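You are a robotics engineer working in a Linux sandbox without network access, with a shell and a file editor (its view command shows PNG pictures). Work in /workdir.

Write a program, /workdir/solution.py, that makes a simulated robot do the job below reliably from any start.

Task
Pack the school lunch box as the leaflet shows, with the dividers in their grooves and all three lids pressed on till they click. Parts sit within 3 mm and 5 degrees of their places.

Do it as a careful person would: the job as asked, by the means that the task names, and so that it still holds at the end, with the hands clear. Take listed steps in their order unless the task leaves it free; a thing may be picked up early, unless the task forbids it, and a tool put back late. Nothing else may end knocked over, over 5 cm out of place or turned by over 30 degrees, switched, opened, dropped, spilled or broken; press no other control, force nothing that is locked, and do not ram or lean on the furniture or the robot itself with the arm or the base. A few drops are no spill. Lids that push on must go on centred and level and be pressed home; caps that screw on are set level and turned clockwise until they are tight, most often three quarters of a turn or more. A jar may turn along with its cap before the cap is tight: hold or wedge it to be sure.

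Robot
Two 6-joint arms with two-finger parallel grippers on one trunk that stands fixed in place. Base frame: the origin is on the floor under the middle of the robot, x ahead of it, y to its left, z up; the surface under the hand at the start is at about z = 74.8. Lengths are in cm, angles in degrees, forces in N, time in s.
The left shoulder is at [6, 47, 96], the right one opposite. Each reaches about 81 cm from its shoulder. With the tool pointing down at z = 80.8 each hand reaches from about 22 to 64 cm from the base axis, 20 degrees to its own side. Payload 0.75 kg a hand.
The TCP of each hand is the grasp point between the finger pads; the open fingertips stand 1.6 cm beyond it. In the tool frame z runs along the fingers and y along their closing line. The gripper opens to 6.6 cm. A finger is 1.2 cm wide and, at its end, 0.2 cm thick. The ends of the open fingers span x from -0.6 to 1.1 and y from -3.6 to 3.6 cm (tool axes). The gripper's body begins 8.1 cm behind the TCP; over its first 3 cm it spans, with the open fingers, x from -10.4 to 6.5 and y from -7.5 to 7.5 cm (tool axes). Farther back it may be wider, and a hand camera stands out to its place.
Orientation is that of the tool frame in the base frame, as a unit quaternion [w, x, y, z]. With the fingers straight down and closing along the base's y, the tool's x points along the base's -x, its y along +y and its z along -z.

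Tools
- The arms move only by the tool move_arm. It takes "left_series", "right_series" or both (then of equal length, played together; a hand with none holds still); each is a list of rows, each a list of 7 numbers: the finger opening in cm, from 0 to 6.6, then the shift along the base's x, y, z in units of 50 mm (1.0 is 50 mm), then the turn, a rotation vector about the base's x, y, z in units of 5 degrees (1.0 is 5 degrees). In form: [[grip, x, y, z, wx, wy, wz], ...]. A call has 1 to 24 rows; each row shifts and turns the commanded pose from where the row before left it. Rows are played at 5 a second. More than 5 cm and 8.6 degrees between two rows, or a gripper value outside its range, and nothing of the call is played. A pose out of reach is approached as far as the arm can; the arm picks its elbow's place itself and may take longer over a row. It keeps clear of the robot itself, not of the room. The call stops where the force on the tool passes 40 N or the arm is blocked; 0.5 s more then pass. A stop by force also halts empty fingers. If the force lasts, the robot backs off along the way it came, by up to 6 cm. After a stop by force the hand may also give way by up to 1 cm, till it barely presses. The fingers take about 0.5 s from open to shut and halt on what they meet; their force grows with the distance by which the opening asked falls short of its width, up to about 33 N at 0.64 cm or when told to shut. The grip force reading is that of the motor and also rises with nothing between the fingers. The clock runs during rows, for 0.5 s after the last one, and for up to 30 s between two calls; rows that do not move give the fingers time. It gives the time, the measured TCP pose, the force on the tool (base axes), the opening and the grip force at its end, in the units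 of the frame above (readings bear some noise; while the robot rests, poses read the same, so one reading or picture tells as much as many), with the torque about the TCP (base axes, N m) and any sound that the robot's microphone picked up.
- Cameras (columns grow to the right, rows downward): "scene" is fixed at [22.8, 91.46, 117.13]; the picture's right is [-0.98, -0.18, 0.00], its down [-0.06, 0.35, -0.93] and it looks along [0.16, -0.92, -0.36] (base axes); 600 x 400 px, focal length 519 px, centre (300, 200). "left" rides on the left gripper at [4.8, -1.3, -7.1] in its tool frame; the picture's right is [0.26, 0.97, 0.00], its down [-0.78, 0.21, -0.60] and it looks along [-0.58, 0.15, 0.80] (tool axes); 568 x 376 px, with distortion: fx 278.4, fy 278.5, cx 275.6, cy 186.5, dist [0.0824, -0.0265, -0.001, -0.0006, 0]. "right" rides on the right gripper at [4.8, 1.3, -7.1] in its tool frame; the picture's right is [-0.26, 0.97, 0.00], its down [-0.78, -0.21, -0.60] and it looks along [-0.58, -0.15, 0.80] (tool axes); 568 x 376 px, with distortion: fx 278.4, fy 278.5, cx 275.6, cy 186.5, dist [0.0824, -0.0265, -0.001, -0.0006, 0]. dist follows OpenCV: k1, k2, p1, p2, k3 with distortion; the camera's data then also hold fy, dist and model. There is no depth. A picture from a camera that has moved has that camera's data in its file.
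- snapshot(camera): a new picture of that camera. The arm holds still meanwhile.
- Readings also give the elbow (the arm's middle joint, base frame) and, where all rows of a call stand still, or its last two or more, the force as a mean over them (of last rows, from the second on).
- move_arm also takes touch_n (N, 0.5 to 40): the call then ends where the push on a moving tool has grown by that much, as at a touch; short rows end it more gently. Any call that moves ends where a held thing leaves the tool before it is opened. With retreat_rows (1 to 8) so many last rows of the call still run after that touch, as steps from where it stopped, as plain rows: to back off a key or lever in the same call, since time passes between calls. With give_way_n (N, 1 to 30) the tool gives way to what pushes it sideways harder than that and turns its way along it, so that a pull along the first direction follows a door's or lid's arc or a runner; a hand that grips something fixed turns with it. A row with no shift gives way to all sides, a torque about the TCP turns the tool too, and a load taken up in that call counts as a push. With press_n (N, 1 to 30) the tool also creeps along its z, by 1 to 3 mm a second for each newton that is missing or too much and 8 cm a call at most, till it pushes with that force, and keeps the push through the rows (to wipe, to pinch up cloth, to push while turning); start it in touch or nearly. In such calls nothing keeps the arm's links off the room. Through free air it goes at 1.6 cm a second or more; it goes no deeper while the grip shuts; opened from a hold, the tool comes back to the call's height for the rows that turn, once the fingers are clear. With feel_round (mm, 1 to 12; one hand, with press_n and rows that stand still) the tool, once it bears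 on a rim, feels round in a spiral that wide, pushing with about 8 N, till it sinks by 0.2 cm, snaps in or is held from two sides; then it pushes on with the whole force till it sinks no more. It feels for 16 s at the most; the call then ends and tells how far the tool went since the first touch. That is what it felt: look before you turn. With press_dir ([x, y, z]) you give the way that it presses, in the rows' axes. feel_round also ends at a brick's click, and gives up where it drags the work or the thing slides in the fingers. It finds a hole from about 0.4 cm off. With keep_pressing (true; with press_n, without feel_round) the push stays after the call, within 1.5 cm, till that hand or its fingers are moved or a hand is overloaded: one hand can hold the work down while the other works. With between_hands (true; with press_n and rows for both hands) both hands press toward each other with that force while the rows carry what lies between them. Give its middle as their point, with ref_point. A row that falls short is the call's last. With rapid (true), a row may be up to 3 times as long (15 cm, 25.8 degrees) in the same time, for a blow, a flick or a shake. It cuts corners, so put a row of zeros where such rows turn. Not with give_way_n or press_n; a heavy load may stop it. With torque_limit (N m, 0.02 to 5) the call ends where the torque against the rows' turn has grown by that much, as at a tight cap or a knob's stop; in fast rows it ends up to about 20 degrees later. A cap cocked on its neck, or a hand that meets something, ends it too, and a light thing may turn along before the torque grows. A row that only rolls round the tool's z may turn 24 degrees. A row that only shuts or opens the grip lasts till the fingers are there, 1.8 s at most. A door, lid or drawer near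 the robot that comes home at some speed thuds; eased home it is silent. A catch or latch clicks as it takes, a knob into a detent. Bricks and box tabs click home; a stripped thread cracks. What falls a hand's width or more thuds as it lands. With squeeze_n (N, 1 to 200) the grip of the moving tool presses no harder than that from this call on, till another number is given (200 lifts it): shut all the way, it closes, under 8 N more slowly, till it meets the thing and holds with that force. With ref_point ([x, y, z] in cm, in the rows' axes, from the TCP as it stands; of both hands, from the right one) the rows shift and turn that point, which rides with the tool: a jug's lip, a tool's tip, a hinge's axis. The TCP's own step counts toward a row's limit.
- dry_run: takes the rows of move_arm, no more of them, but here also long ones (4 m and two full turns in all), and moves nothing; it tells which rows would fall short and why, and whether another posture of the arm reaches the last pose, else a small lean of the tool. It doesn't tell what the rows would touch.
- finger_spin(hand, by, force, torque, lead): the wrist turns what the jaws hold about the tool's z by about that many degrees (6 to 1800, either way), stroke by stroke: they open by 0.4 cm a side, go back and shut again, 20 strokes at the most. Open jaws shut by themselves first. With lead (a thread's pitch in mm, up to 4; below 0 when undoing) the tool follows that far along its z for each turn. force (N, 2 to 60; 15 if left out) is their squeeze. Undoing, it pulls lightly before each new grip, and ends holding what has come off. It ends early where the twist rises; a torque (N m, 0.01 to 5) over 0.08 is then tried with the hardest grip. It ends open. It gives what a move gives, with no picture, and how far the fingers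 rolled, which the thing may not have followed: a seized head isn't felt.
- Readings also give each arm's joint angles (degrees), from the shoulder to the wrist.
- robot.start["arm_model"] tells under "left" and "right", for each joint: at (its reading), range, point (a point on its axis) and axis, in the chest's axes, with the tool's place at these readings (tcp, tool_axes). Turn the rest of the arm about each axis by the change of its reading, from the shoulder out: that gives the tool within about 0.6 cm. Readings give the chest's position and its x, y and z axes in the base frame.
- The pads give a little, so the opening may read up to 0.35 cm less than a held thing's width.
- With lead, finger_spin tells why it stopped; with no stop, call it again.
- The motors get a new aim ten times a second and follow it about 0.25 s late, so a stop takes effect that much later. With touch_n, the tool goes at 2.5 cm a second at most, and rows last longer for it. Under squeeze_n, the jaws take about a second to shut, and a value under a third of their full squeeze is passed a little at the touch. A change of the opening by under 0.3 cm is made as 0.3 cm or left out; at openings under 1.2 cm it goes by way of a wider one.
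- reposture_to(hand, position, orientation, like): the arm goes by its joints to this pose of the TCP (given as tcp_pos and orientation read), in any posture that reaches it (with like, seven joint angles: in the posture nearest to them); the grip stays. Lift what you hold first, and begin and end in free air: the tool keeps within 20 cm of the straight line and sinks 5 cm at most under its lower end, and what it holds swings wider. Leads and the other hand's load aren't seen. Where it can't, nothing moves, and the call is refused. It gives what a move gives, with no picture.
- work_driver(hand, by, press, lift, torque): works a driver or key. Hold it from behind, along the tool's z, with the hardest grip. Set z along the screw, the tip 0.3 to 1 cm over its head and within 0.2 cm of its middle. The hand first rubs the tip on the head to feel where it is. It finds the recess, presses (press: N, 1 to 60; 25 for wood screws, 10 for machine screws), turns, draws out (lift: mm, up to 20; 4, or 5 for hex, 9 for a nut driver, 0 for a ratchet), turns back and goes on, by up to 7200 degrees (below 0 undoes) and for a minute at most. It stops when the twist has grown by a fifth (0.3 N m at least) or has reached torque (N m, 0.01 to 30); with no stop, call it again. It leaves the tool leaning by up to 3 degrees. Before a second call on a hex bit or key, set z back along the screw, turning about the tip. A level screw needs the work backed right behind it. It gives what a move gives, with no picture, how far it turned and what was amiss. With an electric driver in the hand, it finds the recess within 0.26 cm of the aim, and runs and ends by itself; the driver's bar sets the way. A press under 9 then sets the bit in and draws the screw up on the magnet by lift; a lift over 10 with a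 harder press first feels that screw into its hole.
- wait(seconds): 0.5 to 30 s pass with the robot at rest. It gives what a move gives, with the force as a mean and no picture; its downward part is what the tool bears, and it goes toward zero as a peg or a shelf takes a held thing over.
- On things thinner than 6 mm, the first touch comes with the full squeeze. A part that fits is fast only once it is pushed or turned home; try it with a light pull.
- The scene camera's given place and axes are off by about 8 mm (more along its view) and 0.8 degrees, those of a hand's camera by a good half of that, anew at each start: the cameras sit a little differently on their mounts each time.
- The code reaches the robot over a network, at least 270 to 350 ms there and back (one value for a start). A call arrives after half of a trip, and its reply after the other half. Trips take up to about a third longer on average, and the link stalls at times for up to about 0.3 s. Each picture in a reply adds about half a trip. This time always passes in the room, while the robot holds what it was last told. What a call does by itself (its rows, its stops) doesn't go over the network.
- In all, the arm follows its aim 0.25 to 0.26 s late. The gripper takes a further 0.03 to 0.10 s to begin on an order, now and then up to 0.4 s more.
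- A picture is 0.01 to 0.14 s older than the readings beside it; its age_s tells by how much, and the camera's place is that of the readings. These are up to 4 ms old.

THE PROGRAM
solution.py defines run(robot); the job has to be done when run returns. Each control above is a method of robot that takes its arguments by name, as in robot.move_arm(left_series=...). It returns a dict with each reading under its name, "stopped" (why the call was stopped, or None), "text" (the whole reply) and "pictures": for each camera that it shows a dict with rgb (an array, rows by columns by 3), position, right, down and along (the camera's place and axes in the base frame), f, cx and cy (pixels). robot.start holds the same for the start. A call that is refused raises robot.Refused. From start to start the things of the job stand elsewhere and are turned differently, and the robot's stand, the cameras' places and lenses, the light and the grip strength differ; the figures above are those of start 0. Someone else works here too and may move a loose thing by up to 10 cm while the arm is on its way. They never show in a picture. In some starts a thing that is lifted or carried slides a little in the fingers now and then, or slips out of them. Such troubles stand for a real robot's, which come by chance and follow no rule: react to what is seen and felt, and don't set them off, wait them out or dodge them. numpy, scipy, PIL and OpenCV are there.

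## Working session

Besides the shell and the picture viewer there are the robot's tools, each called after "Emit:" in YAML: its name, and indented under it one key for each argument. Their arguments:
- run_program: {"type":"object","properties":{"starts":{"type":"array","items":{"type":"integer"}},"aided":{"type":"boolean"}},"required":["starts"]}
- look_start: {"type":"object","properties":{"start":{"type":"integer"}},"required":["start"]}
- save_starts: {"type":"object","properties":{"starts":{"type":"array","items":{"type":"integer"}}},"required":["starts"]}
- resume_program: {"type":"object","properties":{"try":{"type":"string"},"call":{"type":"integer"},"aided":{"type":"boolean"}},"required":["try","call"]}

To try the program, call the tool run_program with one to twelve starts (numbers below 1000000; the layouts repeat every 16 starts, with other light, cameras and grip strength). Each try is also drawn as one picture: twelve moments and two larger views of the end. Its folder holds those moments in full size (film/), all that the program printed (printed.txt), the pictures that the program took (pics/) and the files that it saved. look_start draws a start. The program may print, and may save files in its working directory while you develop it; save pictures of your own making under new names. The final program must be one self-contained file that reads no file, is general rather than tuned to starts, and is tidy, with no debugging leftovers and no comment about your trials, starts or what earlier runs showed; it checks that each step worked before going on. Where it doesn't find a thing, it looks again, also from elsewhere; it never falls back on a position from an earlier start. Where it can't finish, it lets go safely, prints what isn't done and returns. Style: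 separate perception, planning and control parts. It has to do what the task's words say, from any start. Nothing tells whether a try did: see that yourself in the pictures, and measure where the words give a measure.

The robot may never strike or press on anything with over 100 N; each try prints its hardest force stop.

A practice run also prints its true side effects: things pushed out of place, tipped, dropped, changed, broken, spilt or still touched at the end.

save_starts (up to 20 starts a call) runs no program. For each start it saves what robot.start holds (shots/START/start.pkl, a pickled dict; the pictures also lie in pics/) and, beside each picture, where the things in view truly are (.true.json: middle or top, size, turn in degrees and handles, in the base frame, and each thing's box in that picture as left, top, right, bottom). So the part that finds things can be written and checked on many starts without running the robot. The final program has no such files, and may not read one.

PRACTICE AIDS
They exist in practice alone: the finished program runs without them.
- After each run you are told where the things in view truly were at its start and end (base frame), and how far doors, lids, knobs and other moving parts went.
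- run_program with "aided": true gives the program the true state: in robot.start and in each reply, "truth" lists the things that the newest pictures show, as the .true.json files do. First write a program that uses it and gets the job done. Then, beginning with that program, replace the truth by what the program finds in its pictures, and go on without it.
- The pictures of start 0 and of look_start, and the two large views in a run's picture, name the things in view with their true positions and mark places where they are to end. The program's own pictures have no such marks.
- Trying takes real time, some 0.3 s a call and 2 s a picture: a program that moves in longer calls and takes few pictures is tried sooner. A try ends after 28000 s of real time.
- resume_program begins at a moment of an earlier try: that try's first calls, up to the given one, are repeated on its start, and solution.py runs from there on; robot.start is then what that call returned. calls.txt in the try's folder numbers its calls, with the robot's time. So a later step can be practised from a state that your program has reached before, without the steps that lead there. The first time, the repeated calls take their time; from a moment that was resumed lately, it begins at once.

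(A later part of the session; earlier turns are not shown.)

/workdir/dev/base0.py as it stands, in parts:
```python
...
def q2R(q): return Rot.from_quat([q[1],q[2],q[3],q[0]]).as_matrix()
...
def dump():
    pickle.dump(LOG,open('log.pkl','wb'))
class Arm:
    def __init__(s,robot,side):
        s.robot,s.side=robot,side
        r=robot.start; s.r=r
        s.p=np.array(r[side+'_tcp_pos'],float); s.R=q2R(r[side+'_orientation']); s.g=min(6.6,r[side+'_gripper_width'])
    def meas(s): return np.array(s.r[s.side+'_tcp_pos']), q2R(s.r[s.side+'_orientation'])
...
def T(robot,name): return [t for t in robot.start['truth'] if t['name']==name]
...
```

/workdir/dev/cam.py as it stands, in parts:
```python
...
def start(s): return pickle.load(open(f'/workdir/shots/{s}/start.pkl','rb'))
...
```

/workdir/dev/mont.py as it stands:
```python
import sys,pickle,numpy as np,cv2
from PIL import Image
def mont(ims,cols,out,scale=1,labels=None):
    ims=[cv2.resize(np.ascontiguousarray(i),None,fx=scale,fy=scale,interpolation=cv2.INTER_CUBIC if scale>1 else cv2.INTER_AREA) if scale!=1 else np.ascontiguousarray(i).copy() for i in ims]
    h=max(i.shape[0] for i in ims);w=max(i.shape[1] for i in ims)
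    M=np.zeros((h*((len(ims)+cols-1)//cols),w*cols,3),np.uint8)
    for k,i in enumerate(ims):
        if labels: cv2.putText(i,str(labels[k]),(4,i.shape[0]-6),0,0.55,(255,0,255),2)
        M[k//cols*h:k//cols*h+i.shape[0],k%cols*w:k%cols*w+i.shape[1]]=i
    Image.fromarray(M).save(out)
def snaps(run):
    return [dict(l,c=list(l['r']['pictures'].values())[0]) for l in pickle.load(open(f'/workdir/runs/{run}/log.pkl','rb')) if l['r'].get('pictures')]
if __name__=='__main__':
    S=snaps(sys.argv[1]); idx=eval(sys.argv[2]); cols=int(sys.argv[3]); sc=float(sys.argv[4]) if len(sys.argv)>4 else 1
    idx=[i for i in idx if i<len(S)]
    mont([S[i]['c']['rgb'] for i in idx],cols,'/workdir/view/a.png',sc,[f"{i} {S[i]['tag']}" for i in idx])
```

View /workdir/view/a.png

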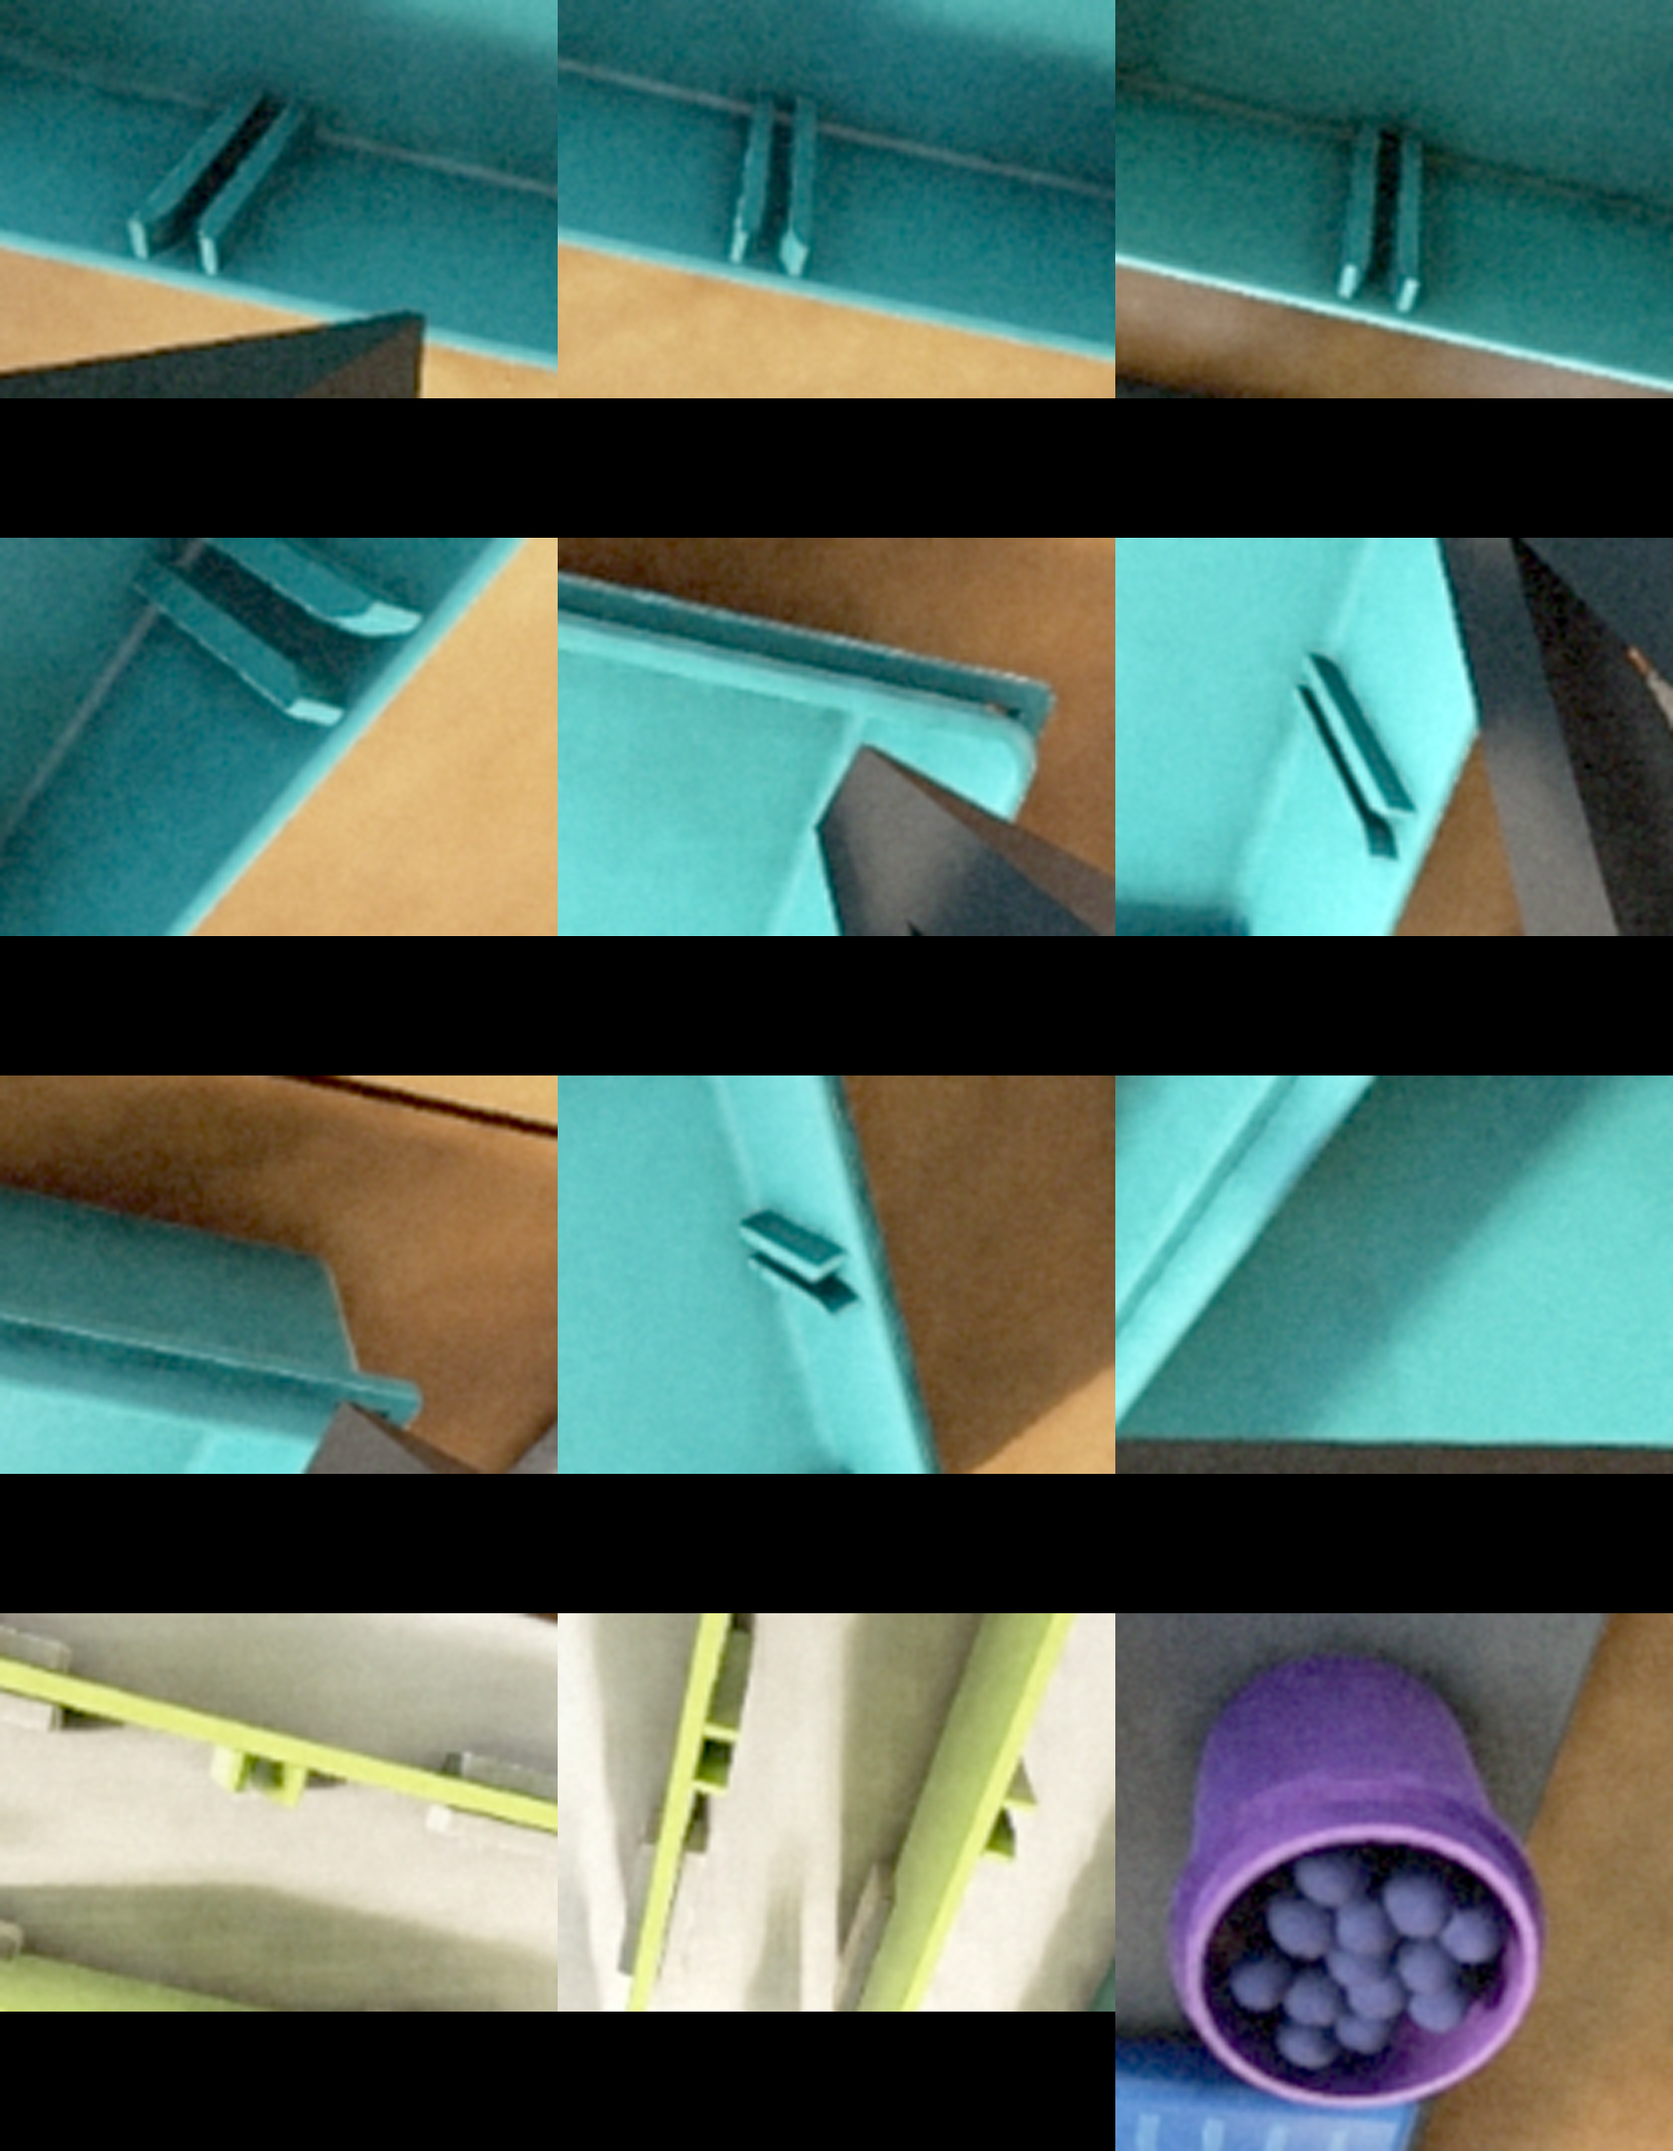

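```bash
cd /workdir; python3 -c "
import sys; sys.path.insert(0,'dev')
from cam import *
from base0 import q2R
np.set_printoptions(precision=3,suppress=True,linewidth=200)
for s in [0,1,2,3,7,12,15]:
    d=start(s)
    for side in ['left','right']:
        c=d['pictures'][side];R=q2R(d[side+'_orientation']);p=np.array(d[side+'_tcp_pos'])
        print(s,side,c['f'],c['fy'],c['cx'],c['cy'],c['dist'],R.T@(c['position']-p),R.T@c['right'],R.T@c['along'],c['rgb'].shape)
    print(d['pictures']['scene']['f'], d['arm_model']['left']['point'][1])
"
cat > dev/fit0.py <<'EOF'
import numpy as np, cv2
from scipy.spatial.transform import Rotation as Rot
from scipy.ndimage import map_coordinates
class Cam:
    def __init__(s,c):
        s.rgb=c['rgb']; s.f=np.array([c['f'],c.get('fy',c['f'])]); s.c=np.array([c['cx'],c['cy']])+PIXOFF
        s.dist=np.array(c.get('dist',[0]*5),float)
        U,_,V=np.linalg.svd(np.stack([c['right'],c['down'],c['along']],1)); s.R=U@V; s.p=np.array(c['position'],float)
    def pix(s,Pc):
        x=Pc[...,0]/Pc[...,2];y=Pc[...,1]/Pc[...,2]
        k1,k2,p1,p2,k3=s.dist; r2=np.minimum(x*x+y*y,2.5); f=1+k1*r2+k2*r2*r2+k3*r2**3
        return np.stack([x*f+2*p1*x*y+p2*(r2+2*x*x), y*f+p1*(r2+2*y*y)+2*p2*x*y],-1)*s.f+s.c
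    def proj(s,P): return s.pix((np.asarray(P,float)-s.p)@s.R)
    def rays(s,uv):
        K=np.array([[s.f[0],0,s.c[0]],[0,s.f[1],s.c[1]],[0,0,1]])
        n=cv2.undistortPoints(np.asarray(uv,float).reshape(-1,1,2),K,s.dist).reshape(-1,2)
        d=np.c_[n,np.ones(len(n))]@s.R.T
        return d/np.linalg.norm(d,axis=1,keepdims=True)
    def onplane(s,uv,z,ax=2):
        d=s.rays(uv); return s.p+d*((z-s.p[ax])/d[:,ax])[:,None]
PIXOFF=0.0
def rrect(a,b,r,z,n=5):
    out=[]
    for k,(sx,sy) in enumerate([(1,1),(-1,1),(-1,-1),(1,-1)]):
        t=np.radians(k*90+np.linspace(0,90,n))
        out.append(np.c_[sx*(a-r)+r*np.cos(t),sy*(b-r)+r*np.sin(t),np.full(n,z)])
    return np.vstack(out)
def outline(cam,prims,step=5):
    """samples on the silhouette: list of (prim, i, j, t)"""
    hulls=[];N=[]
    for V in prims:
        Pc=(V-cam.p)@cam.R; n=(Pc[:,:2]/np.maximum(Pc[:,2:],0.3)).astype(np.float32); N.append(n)
        hulls.append(cv2.convexHull(n,returnPoints=False,clockwise=False).ravel())
    out=[]
    off=np.cumsum([0]+[len(V) for V in prims])
    for k,(n,h) in enumerate(zip(N,hulls)):
        for i,j in zip(h,np.roll(h,-1)):
            L=np.linalg.norm(n[i]-n[j])*cam.f[0]; m=int(min(L/step,150)+np.random.rand()*0+0.5)
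            for t in (np.arange(m)+.5)/max(m,1):
                P=prims[k][i]*(1-t)+prims[k][j]*t; Pc=(P-cam.p)@cam.R
                if Pc[2]<1: continue
                q=Pc[:2]/Pc[2]
                if any(cv2.pointPolygonTest(N[o][hulls[o]],(float(q[0]),float(q[1])),True)>-0.3/cam.f[0] for o in range(len(prims)) if o!=k): continue
                out.append((off[k]+i,off[k]+j,t))
    o=np.array(out); return o[:,0].astype(int),o[:,1].astype(int),o[:,2]
def teal(rgb):
    x=cv2.GaussianBlur(rgb.astype(np.float32),(0,0),0.7)
    r,g,b=x[...,0],x[...,1],x[...,2]
    return ((np.minimum(g,b*1.15)-r)/(g+12)>0.2)&(b<g*1.35)&(g>18)
def search(cam,V,I,J,t,mask,bad,L):
    P=V[I]*(1-t)[:,None]+V[J]*t[:,None]
    uv=cam.proj(P); tg=cam.proj(P+(V[J]-V[I])*1e-3)-uv; tg/=np.linalg.norm(tg,axis=1,keepdims=True)
    n=np.c_[tg[:,1],-tg[:,0]]
    s=np.arange(-L-4,L+4.01,1.0)
    Q=uv[:,None]+n[:,None]*s[None,:,None]
    H,W=mask.shape
    g=lambda im,Q,o=1,cval=0: map_coordinates(im,[Q[...,1],Q[...,0]],order=o,cval=cval)
    m=g(mask.astype(np.float32),Q); b=g(bad.astype(np.float32),Q,cval=1)
    ker=np.r_[np.ones(4),0,-np.ones(4)]/4
    sc=np.stack([np.correlate(r,ker,'valid') for r in m]); bb=np.stack([np.correlate(r,np.ones(9),'valid') for r in b])
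    ss=s[4:-4]; sc=np.where(bb>0.5,0,sc); k=np.argmax(sc-0.2*np.abs(ss)/L,1); ok=sc[np.arange(len(k)),k]>0.7
    e=ss[k]
    im=cam.rgb.astype(np.float32)
    for it in range(2):
        s2=np.arange(-3,3.01,.5); Q=uv[:,None,None]+n[:,None,None]*(e[:,None]+s2)[:,:,None,None]+tg[:,None,None]*np.array([-1.5,0,1.5])[None,None,:,None]
        C=np.stack([g(im[...,c],Q).mean(2) for c in range(3)],-1)
        fg=C[:,1:4].mean(1); bg=C[:,-4:-1].mean(1); d=fg-bg
        al=np.clip(((C-bg[:,None])*d[:,None]).sum(-1)/((d*d).sum(-1)[:,None]+1e-6),0,1)
        e=e+np.clip(al[:,2:-2].sum(1)*.5-2.25,-1,1)
    return ok,uv+n*e[:,None],n
def boxprims(d):
    a,b,h,fa,fb,fz,r=d
    return [np.vstack([rrect(b,a,r,h),rrect(b,a,r,0.15),rrect(b-.15,a-.15,r,0)]),np.vstack([rrect(fb,fa,.1,fz),rrect(fb,fa,.1,fz-.2)])]
EOF
cat > dev/t1.py <<'EOF'
import sys; sys.path.insert(0,'/workdir/dev')
from fit0 import *; from mont import *
from scipy.optimize import least_squares
np.set_printoptions(precision=2,suppress=True,linewidth=200)
S=snaps('004_start1'); B=np.array([46.2,13.8,74.8])
D=np.array([10.7,7.7,4.6,11.2,8.2,3.6,.5])
ims=[];obs=[]
for i in range(10):
    cam=Cam(S[i]['c']); p0,R0=cam.p.copy(),cam.R.copy()
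    mask=teal(cam.rgb); v=cv2.GaussianBlur(cam.rgb,(0,0),1).astype(int); bad=(~mask)&(v.max(2)<75)&(v[...,0]-v[...,2]<18)
    x=np.zeros(6)
    def setx(x): cam.p=p0+x[:3]; cam.R=Rot.from_rotvec(x[3:],degrees=True).as_matrix()@R0
    for L in (30,20,10,5,3,3):
        pr=[p+B for p in boxprims(D)]; V=np.vstack(pr)
        I,J,t=outline(cam,pr); ok,uv,n=search(cam,V,I,J,t,mask,bad,L)
        P=(V[I]*(1-t)[:,None]+V[J]*t[:,None])[ok]
        def res(x):
            setx(x); return np.r_[((cam.proj(P)-uv[ok])*n[ok]).sum(1),x[:3]/1.0,x[3:]/3]
        r=least_squares(res,x,loss='cauchy',f_scale=max(L/8,.5)); x=r.x; setx(x)
    print(i,ok.sum(),x,np.median(np.abs(r.fun)))
    obs.append((cam,p0,R0,x,I[ok],J[ok],t[ok],uv[ok],n[ok]))
    im=cam.rgb.copy()
    for q in uv[ok]: cv2.circle(im,tuple(np.round(q).astype(int)),1,(255,0,0),-1)
    for q in cam.proj(P): im[int(np.clip(round(q[1]),0,375)),int(np.clip(round(q[0]),0,567))]=255
    ims.append(im)
def res(y):
    d=D.copy(); d[[0,1,5,6]]=y[:4]; V=np.vstack(boxprims(d))+B; out=[]
    for k,(cam,p0,R0,x,I,J,t,uv,n) in enumerate(obs):
        x=y[5+6*k:11+6*k]; cam.p=p0+x[:3]; cam.R=Rot.from_rotvec(x[3:],degrees=True).as_matrix()@R0
        out+=[((cam.proj(V[I]*(1-t)[:,None]+V[J]*t[:,None])-uv)*n).sum(1)+y[4],x[:3],x[3:]/3]
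    return np.concatenate(out)
r=least_squares(res,np.r_[D[[0,1,5,6]],0,np.concatenate([o[3] for o in obs])],loss='cauchy',f_scale=.4)
print(r.x[:5],np.median(np.abs(r.fun))); print(r.x[5:].reshape(-1,6))
pickle.dump([(o[0].p,o[0].R) for o in obs],open('/workdir/view/cams004.pkl','wb'))
mont(ims[:9],3,'/workdir/view/a.png')
EOF
python3 dev/t1.py
```

```text
0 left 278.4 278.5 275.6 186.5 [ 0.082 -0.026 -0.001 -0.001  0.   ] [ 4.71  -1.189 -7.064] [0.257 0.967 0.   ] [-0.575  0.152  0.804] (376, 568, 3)
0 right 278.4 278.5 275.6 186.5 [ 0.082 -0.026 -0.001 -0.001  0.   ] [ 4.783  1.334 -6.983] [-0.256  0.967  0.   ] [-0.575 -0.152  0.804] (376, 568, 3)
518.8 [6.0, 47.0, 0.0]
1 left 278.4 278.5 275.6 186.5 [ 0.082 -0.026 -0.001 -0.001  0.   ] [ 4.774 -1.203 -7.072] [0.255 0.967 0.001] [-0.578  0.152  0.802] (376, 568, 3)
1 right 278.4 278.5 275.6 186.5 [ 0.082 -0.026 -0.001 -0.001  0.   ] [ 4.834  1.329 -7.015] [-0.256  0.967  0.001] [-0.577 -0.154  0.802] (376, 568, 3)
527.3 [6.0, 47.0, 0.0]
2 left 278.4 278.5 275.6 186.5 [ 0.082 -0.026 -0.001 -0.001  0.   ] [ 4.74  -1.354 -7.098] [ 0.255  0.967 -0.   ] [-0.576  0.152  0.803] (376, 568, 3)
2 right 278.4 278.5 275.6 186.5 [ 0.082 -0.026 -0.001 -0.001  0.   ] [ 4.744  1.277 -7.01 ] [-0.258  0.966  0.002] [-0.575 -0.155  0.803] (376, 568, 3)
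549.5 [6.0, 47.0, 0.0]
3 left 278.4 278.5 275.6 186.5 [ 0.082 -0.026 -0.001 -0.001  0.   ] [ 4.814 -1.199 -7.094] [ 0.256  0.967 -0.   ] [-0.575  0.153  0.804] (376, 568, 3)
3 right 278.4 278.5 275.6 186.5 [ 0.082 -0.026 -0.001 -0.001  0.   ] [ 4.84   1.289 -7.034] [-0.256  0.967  0.001] [-0.576 -0.154  0.802] (376, 568, 3)
517.6 [6.0, 47.0, 0.0]
7 left 278.4 278.5 275.6 186.5 [ 0.082 -0.026 -0.001 -0.001  0.   ] [ 4.726 -1.194 -7.042] [ 0.259  0.966 -0.002] [-0.577  0.156  0.801] (376, 568, 3)
7 right 278.4 278.5 275.6 186.5 [ 0.082 -0.026 -0.001 -0.001  0.   ] [ 4.817  1.338 -6.98 ] [-0.254  0.967 -0.001] [-0.578 -0.15   0.802] (376, 568, 3)
549.5 [6.0, 47.0, 0.0]
12 left 278.4 278.5 275.6 186.5 [ 0.082 -0.026 -0.001 -0.001  0.   ] [ 4.71  -1.339 -7.076] [ 0.256  0.967 -0.001] [-0.577  0.153  0.802] (376, 568, 3)
12 right 278.4 278.5 275.6 186.5 [ 0.082 -0.026 -0.001 -0.001  0.   ] [ 4.759  1.28  -7.011] [-0.258  0.966 -0.001] [-0.577 -0.153  0.802] (376, 568, 3)
549.5 [6.0, 47.0, 0.0]
15 left 278.4 278.5 275.6 186.5 [ 0.082 -0.026 -0.001 -0.001  0.   ] [ 4.814 -1.195 -7.076] [ 0.257  0.966 -0.001] [-0.577  0.154  0.803] (376, 568, 3)
15 right 278.4 278.5 275.6 186.5 [ 0.082 -0.026 -0.001 -0.001  0.   ] [ 4.832  1.292 -6.988] [-0.256  0.967 -0.002] [-0.578 -0.152  0.802] (376, 568, 3)
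450.9 [6.0, 47.0, 0.0]
0 27 [-0.56 -0.22  0.33 -1.18  0.01 -1.73] 0.08598960321571869
1 76 [-0.22 -0.43  0.34 -0.8   0.4  -1.65] 0.2189663226616118
2 61 [-1.16 -0.76  0.73 -0.4   0.06 -1.66] 0.10277461261374479
3 89 [ 0.91  1.96  0.24 -3.8   2.6  -3.72] 0.2599984584559197
4 57 [-0.99  0.05  0.58  0.62 -0.81 -0.88] 0.12819072367163611
5 106 [-0.19 -0.25 -0.3   0.37  0.15 -1.2 ] 0.058533111618676324
6 67 [-0.54 -0.61  0.47 -0.7  -0.14 -1.22] 0.12439990374908708
7 62 [-2.79 -0.59  0.45 -0.31 -0.34 -1.88] 0.21663311175531716
8 29 [ 0.01 -0.54  0.08 -0.39  0.57 -0.87] 0.07941011447620472
9 159 [-0.32  0.39  0.16 -0.28 -0.14 -1.69] 0.04706789517847428
[10.87  7.84  3.88  0.83 -5.02] 0.08734900394229772
[[ 0.21 -0.08 -0.47 -1.34  1.01 -1.64]
 [ 0.05 -0.3  -0.07 -1.01  1.17 -1.55]
 [-0.54 -0.32  0.25 -0.79  0.93 -1.86]
 [ 0.12  0.06 -0.21 -0.68  1.24 -1.82]
 [-0.31 -0.46 -0.36  0.77  0.03 -1.5 ]
 [-0.23 -0.22 -0.08 -0.25  1.09 -1.45]
 [-0.19 -0.38  0.18 -0.99  0.22 -1.38]
 [-1.88 -0.18  0.05 -0.66  0.41 -2.24]
 [-0.04 -0.64 -0.18 -0.74  0.55 -1.09]
 [-0.35  0.07  0.13  1.09 -0.13 -1.54]]
```

View /workdir/view/a.png

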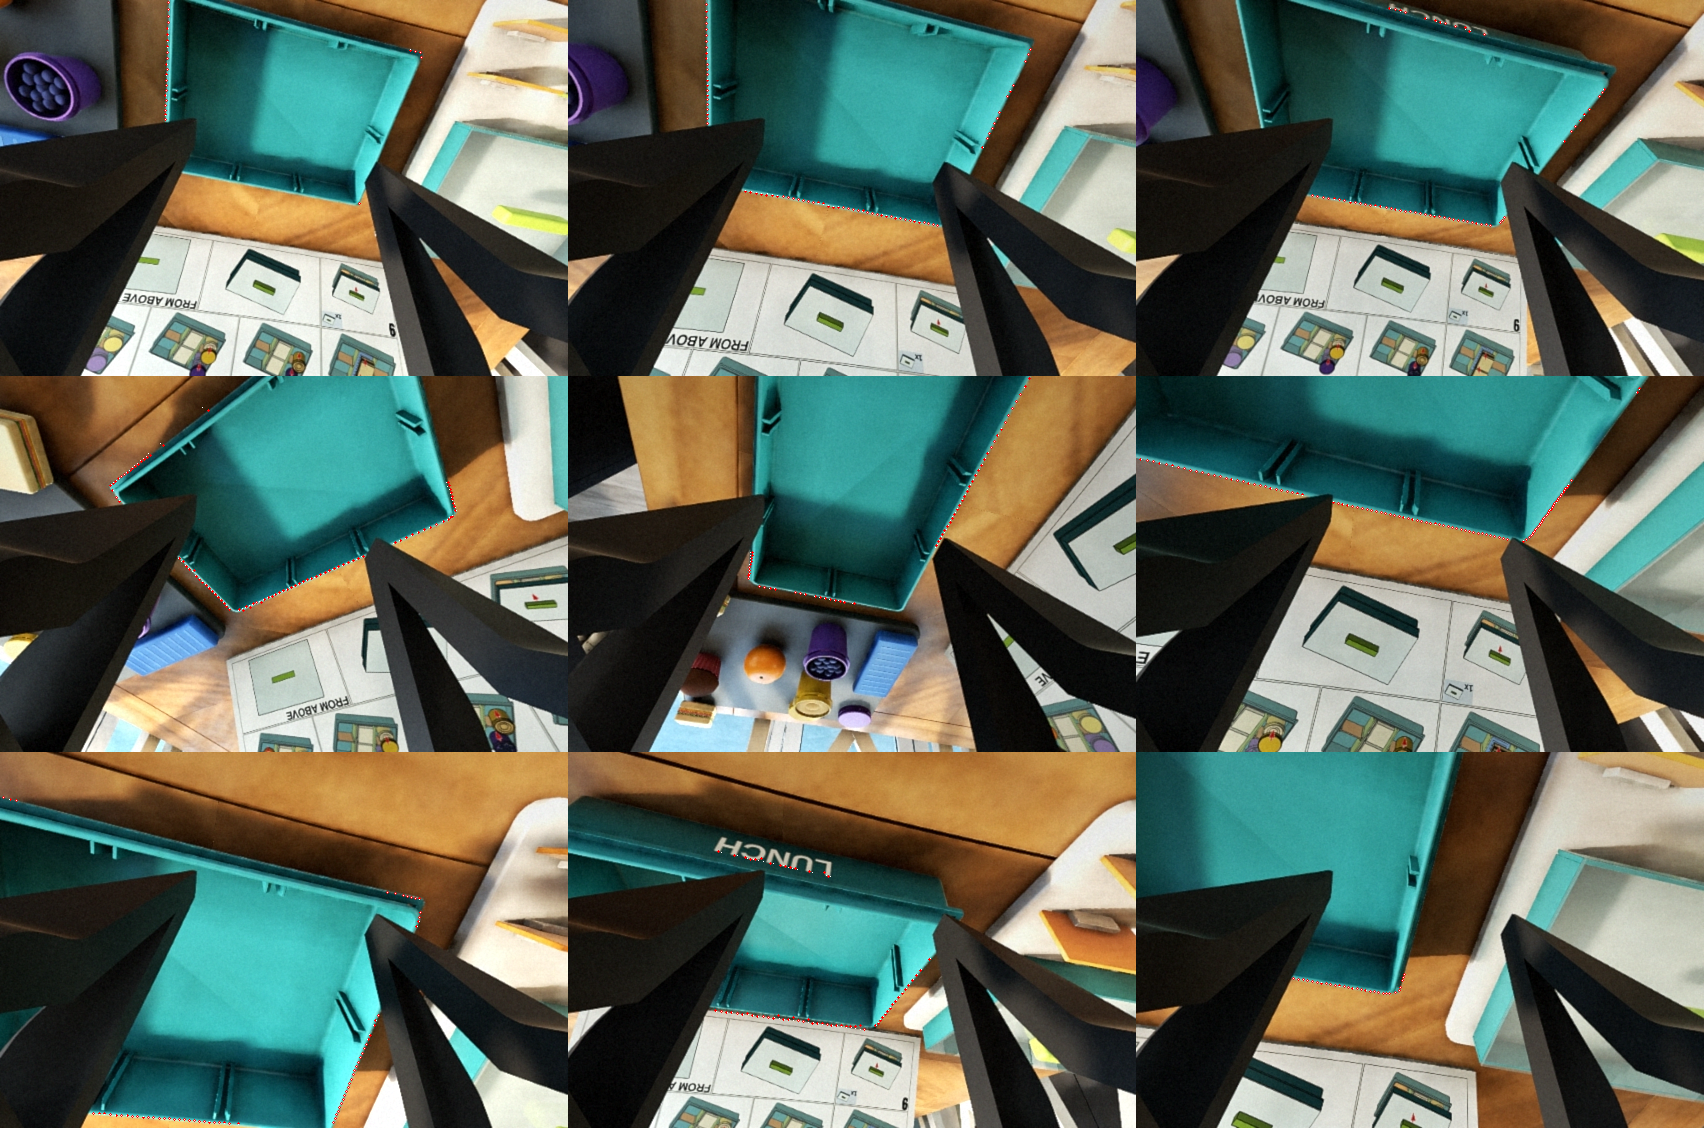

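```bash
cd /workdir; python3 -c "
import sys; sys.path.insert(0,'dev')
from cam import *
from mont import mont
ims=[(255*(start(s)['pictures']['left']['rgb']/255.)**0.7).astype(np.uint8) for s in range(16)]
mont(ims,4,'view/a.png',0.8,list(range(16)))
"
```

```text
(no output)
```

View /workdir/view/a.png

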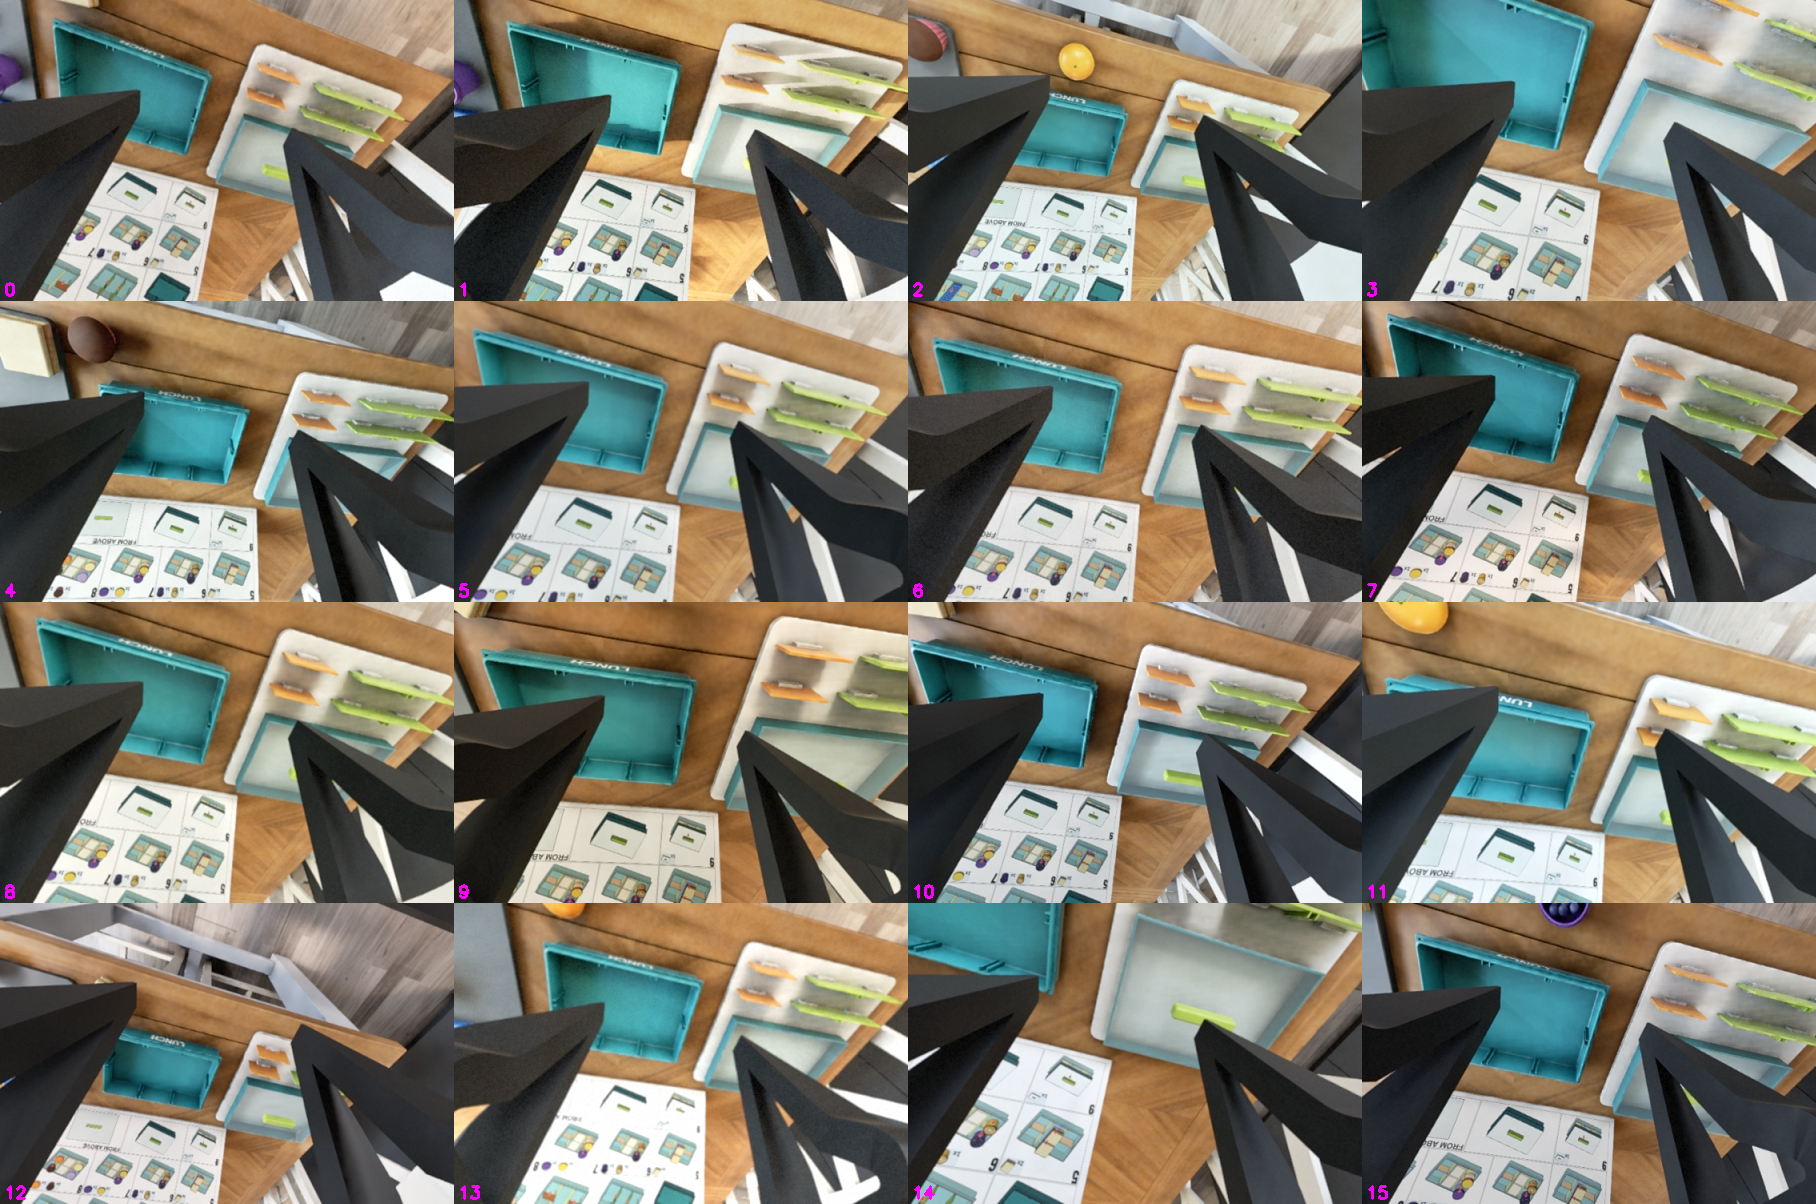

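```bash
cd /workdir; cat > dev/t2.py <<'EOF'
import sys; sys.path.insert(0,'/workdir/dev')
from fit0 import *; from mont import *; from cam import start
from scipy.optimize import least_squares
from scipy.sparse import lil_matrix
np.set_printoptions(precision=2,suppress=True,linewidth=200)
def mount(side):
    s=1 if side=='left' else -1
    r=np.array([.2565*s,.9665,0]);a=np.array([-.5762,.1530*s,.8028]);a/=np.linalg.norm(a);r-=a*(r@a);r/=np.linalg.norm(r)
    return np.array([4.8,-1.3*s,-7.05]),np.stack([r,np.cross(a,r),a],1)
def finger(m,w,sg):
    xa,xb,zt,th,xa2,xb2,xc,yc,xd,yd=m
    V=np.array([[xa,0,zt],[xb,0,zt],[xa,th,zt],[xb,th,zt],[xa2,0,-3],[xb2,0,-3],[xc,yc,-3],[xd,yd,-3]])
    V[:,1]=sg*(V[:,1]+w/2); return V
M=np.array([.6,-.6,1.6,.2,1.6,-1.2,1.8,2.5,-1.0,2.5])
items=[]
for s in range(16):
    for side in ('left','right'): items.append(((s,side),start(s)['pictures'][side],6.61))
S=snaps('004_start1')
for i in (0,5,17,18,19,20,22,24,27,28,29,30):
    items.append(((1,S[i]['side']),S[i]['c'],S[i]['last'][S[i]['side']+'_gripper_width']))
keys=sorted({i[0] for i in items}); X={k:np.zeros(6) for k in keys}
def setc(cam,k,x):
    p,R=mount(k[1]); cam.p=p+x[:3]; cam.R=Rot.from_rotvec(x[3:],degrees=True).as_matrix()@R
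cams=[Cam(i[1]) for i in items]
def dark(rgb):
    v=cv2.GaussianBlur(rgb,(0,0),.8).astype(int); return (v.max(2)<95)&(v.max(2)-v.min(2)<22)
masks=[dark(c.rgb) for c in cams]
for L in (30,25,15,10,6,4,3):
    obs=[]
    for (k,c,w),cam,mask in zip(items,cams,masks):
        setc(cam,k,X[k]); pr=[finger(M,w,1),finger(M,w,-1)]; V=np.vstack(pr)
        I,J,t=outline(cam,pr,4); z=V[I,2]*(1-t)+V[J,2]*t; kp=z>-2.0; I,J,t=I[kp],J[kp],t[kp]
        ok,uv,n=search(cam,V,I,J,t,mask,np.zeros_like(mask),L)
        obs.append((I[ok],J[ok],t[ok],uv[ok],n[ok]))
    def res(y):
        m=y[:10]; out=[]
        for (k,c,w),cam,(I,J,t,uv,n) in zip(items,cams,obs):
            j=10+6*keys.index(k); setc(cam,k,y[j:j+6]); V=np.vstack([finger(m,w,1),finger(m,w,-1)])
            out.append(((cam.proj(V[I]*(1-t)[:,None]+V[J]*t[:,None])-uv)*n).sum(1))
        return np.concatenate(out+[(y[10:].reshape(-1,6)/np.array([.3,.3,.3,.3,.3,.3])).ravel()*1.0,(m-M0)/np.array([1,1,1,.05,2,2,2,2,2,2])])
    M0=np.array([.6,-.6,1.6,.2,1.6,-1.2,1.8,2.5,-1.0,2.5])
    y=np.r_[M,np.concatenate([X[k] for k in keys])]
    sp=lil_matrix((len(res(y)),len(y))); o=0
    for (k,c,w),ob in zip(items,obs):
        j=10+6*keys.index(k); sp[o:o+len(ob[0]),:10]=1; sp[o:o+len(ob[0]),j:j+6]=1; o+=len(ob[0])
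    for j in range(len(y)-10): sp[o+j,10+j]=1
    for j in range(10): sp[o+len(y)-10+j,j]=1
    r=least_squares(res,y,jac_sparsity=sp,loss='soft_l1',f_scale=max(L/6,.7),x_scale='jac',max_nfev=40); M=r.x[:10]
    for j,k in enumerate(keys): X[k]=r.x[10+6*j:16+6*j]
    print(L,M,np.median(np.abs(r.fun)))
A=np.array([X[k] for k in keys]); print(A[::2].mean(0),A[::2].std(0),A[1::2].mean(0),A[1::2].std(0)); print(A[:8])
ims=[]
for i in (0,1,4,7,33,35,36,37,40):
    k,c,w=items[i]; cam=cams[i]; setc(cam,k,X[k]); im=(255*(cam.rgb/255.)**.6).astype(np.uint8)
    for sg in (1,-1):
        V=finger(M,w,sg)
        for a,b in [(0,1),(0,2),(1,3),(2,3),(0,4),(1,5),(2,6),(3,7)]:
            q=cam.proj(V[a]+np.linspace(0,1,12)[:,None]*(V[b]-V[a])); cv2.polylines(im,[np.round(q*8).astype(np.int32)],False,(255,0,0),1,cv2.LINE_AA,3)
    ims.append(im)
mont(ims,3,'/workdir/view/a.png')
EOF
time python3 dev/t2.py
```

```text
30 [ 0.88 -0.17  1.86  0.29 -0.17 -0.98  2.19  1.17 -1.    2.5 ] 0.5200854867921139
25 [ 0.87 -0.12  1.57  0.22 -4.1  -0.89  2.01  1.47  2.97  2.3 ] 0.32842625987872354
15 [ 0.97  0.22  1.55 -4.16  0.44  4.42  1.8   2.5   2.22  4.86] 1.0866740549839737Traceback (most recent call last):
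  File "/workdir/dev/t2.py", line 33, in <module>
    ok,uv,n=search(cam,V,I,J,t,mask,np.zeros_like(mask),L)
            ~~~~~~^^^^^^^^^^^^^^^^^^^^^^^^^^^^^^^^^^^^^^^^
  File "/workdir/dev/fit0.py", line 60, in search
    sc=np.stack([np.correlate(r,ker,'valid') for r in m]); bb=np.stack([np.correlate(r,np.ones(9),'valid') for r in b])
    raise ValueError('need at least one array to stack')
ValueError: need at least one array to stack

real	0m10.453s
user	0m10.181s
sys	0m0.188s
```

View /workdir/view/a.png

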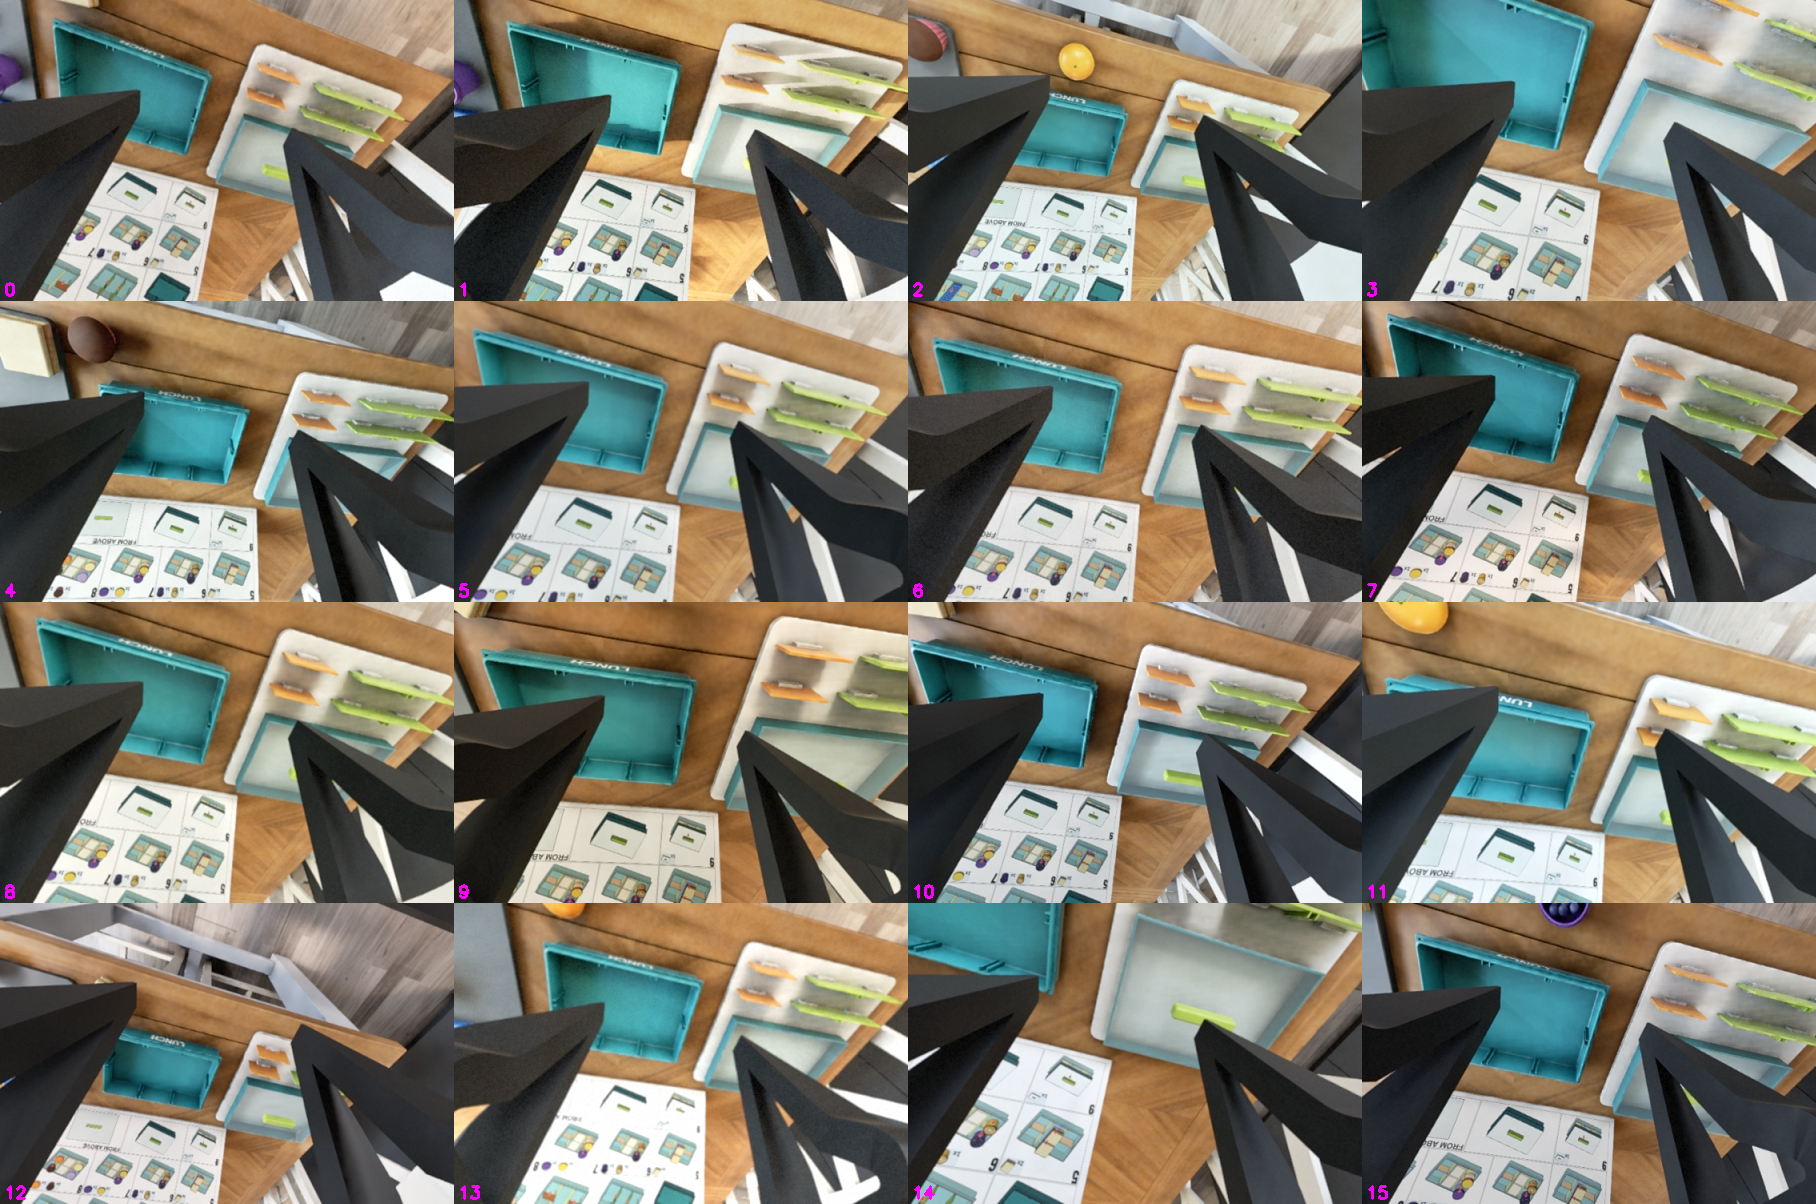

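```bash
cd /workdir; python3 - <<'EOF'
s=open('dev/t2.py').read()
s=s.replace(s[s.index('def finger'):s.index('items=[]')],'''def finger(m,w,sg):
    xa,xb,za,zb,th,xb2,xc,yc,u1,u2=m
    V=np.array([[xa,0,za],[xb,0,zb],[xb2,0,-3],[xa,th,za],[xc,yc,-3]])
    V[:,1]=sg*(V[:,1]+w/2); return V
M=np.array([.9,-.2,1.6,1.6,.15,-1.0,2.1,1.3,0,0]); M0=M.copy()
def samples(w):
    out=[]
    for o,sg in ((0,1),(5,-1)):
        for a,b,ts in [(0,1,np.linspace(.25,.75,6)),(1,2,np.linspace(.05,.8,20)),(4,3,np.linspace(.45,.95,16))]:
            if w<1.5 and a!=4: continue
            if w<5 and a==1: ts=ts*.6
            if w<5 and a==4: ts=1-(1-ts)*.6
            for t in ts: out.append((o+a,o+b,t) if sg==SG else (o+b,o+a,1-t))
    o=np.array(out); return o[:,0].astype(int),o[:,1].astype(int),o[:,2]
SG=int(sys.argv[1])
''')
s=s.replace("I,J,t=outline(cam,pr,4); z=V[I,2]*(1-t)+V[J,2]*t; kp=z>-2.0; I,J,t=I[kp],J[kp],t[kp]","I,J,t=samples(w)")
s=s.replace("    M0=np.array([.6,-.6,1.6,.2,1.6,-1.2,1.8,2.5,-1.0,2.5])\n","").replace("np.array([1,1,1,.05,2,2,2,2,2,2])","np.array([.5,.5,.3,.3,.1,.5,.5,.5,.1,.1])")
s=s.replace("[(0,1),(0,2),(1,3),(2,3),(0,4),(1,5),(2,6),(3,7)]","[(0,1),(1,2),(3,4)]").replace("print(L,M,","print(L,sum(len(o[0]) for o in obs),M,")
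open('dev/t2.py','w').write(s)
EOF
python3 dev/t2.py -1
```

```text
30 3404 [ 0.88 -0.11  2.01  1.9   0.26 -0.94  2.15  1.43  0.    0.  ] 0.5019145897614656
25 3485 [ 0.93 -0.11  1.6   1.62  0.05 -0.87  1.99  1.53  0.    0.  ] 0.4057155109235575
15 3443 [ 0.94 -0.1   1.62  1.63 -0.   -0.89  2.03  1.47  0.    0.  ] 0.313084348195308
10 3414 [ 0.95 -0.1   1.64  1.65 -0.01 -0.9   2.04  1.46  0.    0.  ] 0.2691679805868573
6 3375 [ 0.94 -0.1   1.64  1.66  0.01 -0.89  2.06  1.41  0.    0.  ] 0.22158413619856612
4 3328 [ 0.94 -0.1   1.64  1.65  0.01 -0.89  2.07  1.38  0.    0.  ] 0.19382924213249145
3 3290 [ 0.94 -0.1   1.62  1.64  0.01 -0.89  2.07  1.38  0.    0.  ] 0.1850901104011904
[ 0.1   0.38 -0.07  1.23  0.07  0.44] [0.33 0.18 0.44 0.5  0.29 0.32] [-0.07 -0.37  0.06 -1.39 -0.11 -0.58] [0.26 0.21 0.63 0.53 0.33 0.4 ]
[[ 0.27  0.47 -0.03  1.4   0.24  0.52]
 [ 0.22 -0.2  -0.2  -1.46  0.2  -0.82]
 [ 0.45  0.1  -0.44  2.34  0.38  1.29]
 [-0.46  0.05  0.02 -1.58 -0.75 -1.05]
 [-0.2   0.4  -0.24  0.91  0.06  0.37]
 [ 0.18 -0.23 -0.32 -2.08  0.1  -0.68]
 [-0.2   0.1   0.27  2.26 -0.5   0.78]
 [ 0.04 -0.4  -0.84 -1.47  0.   -0.49]]
```

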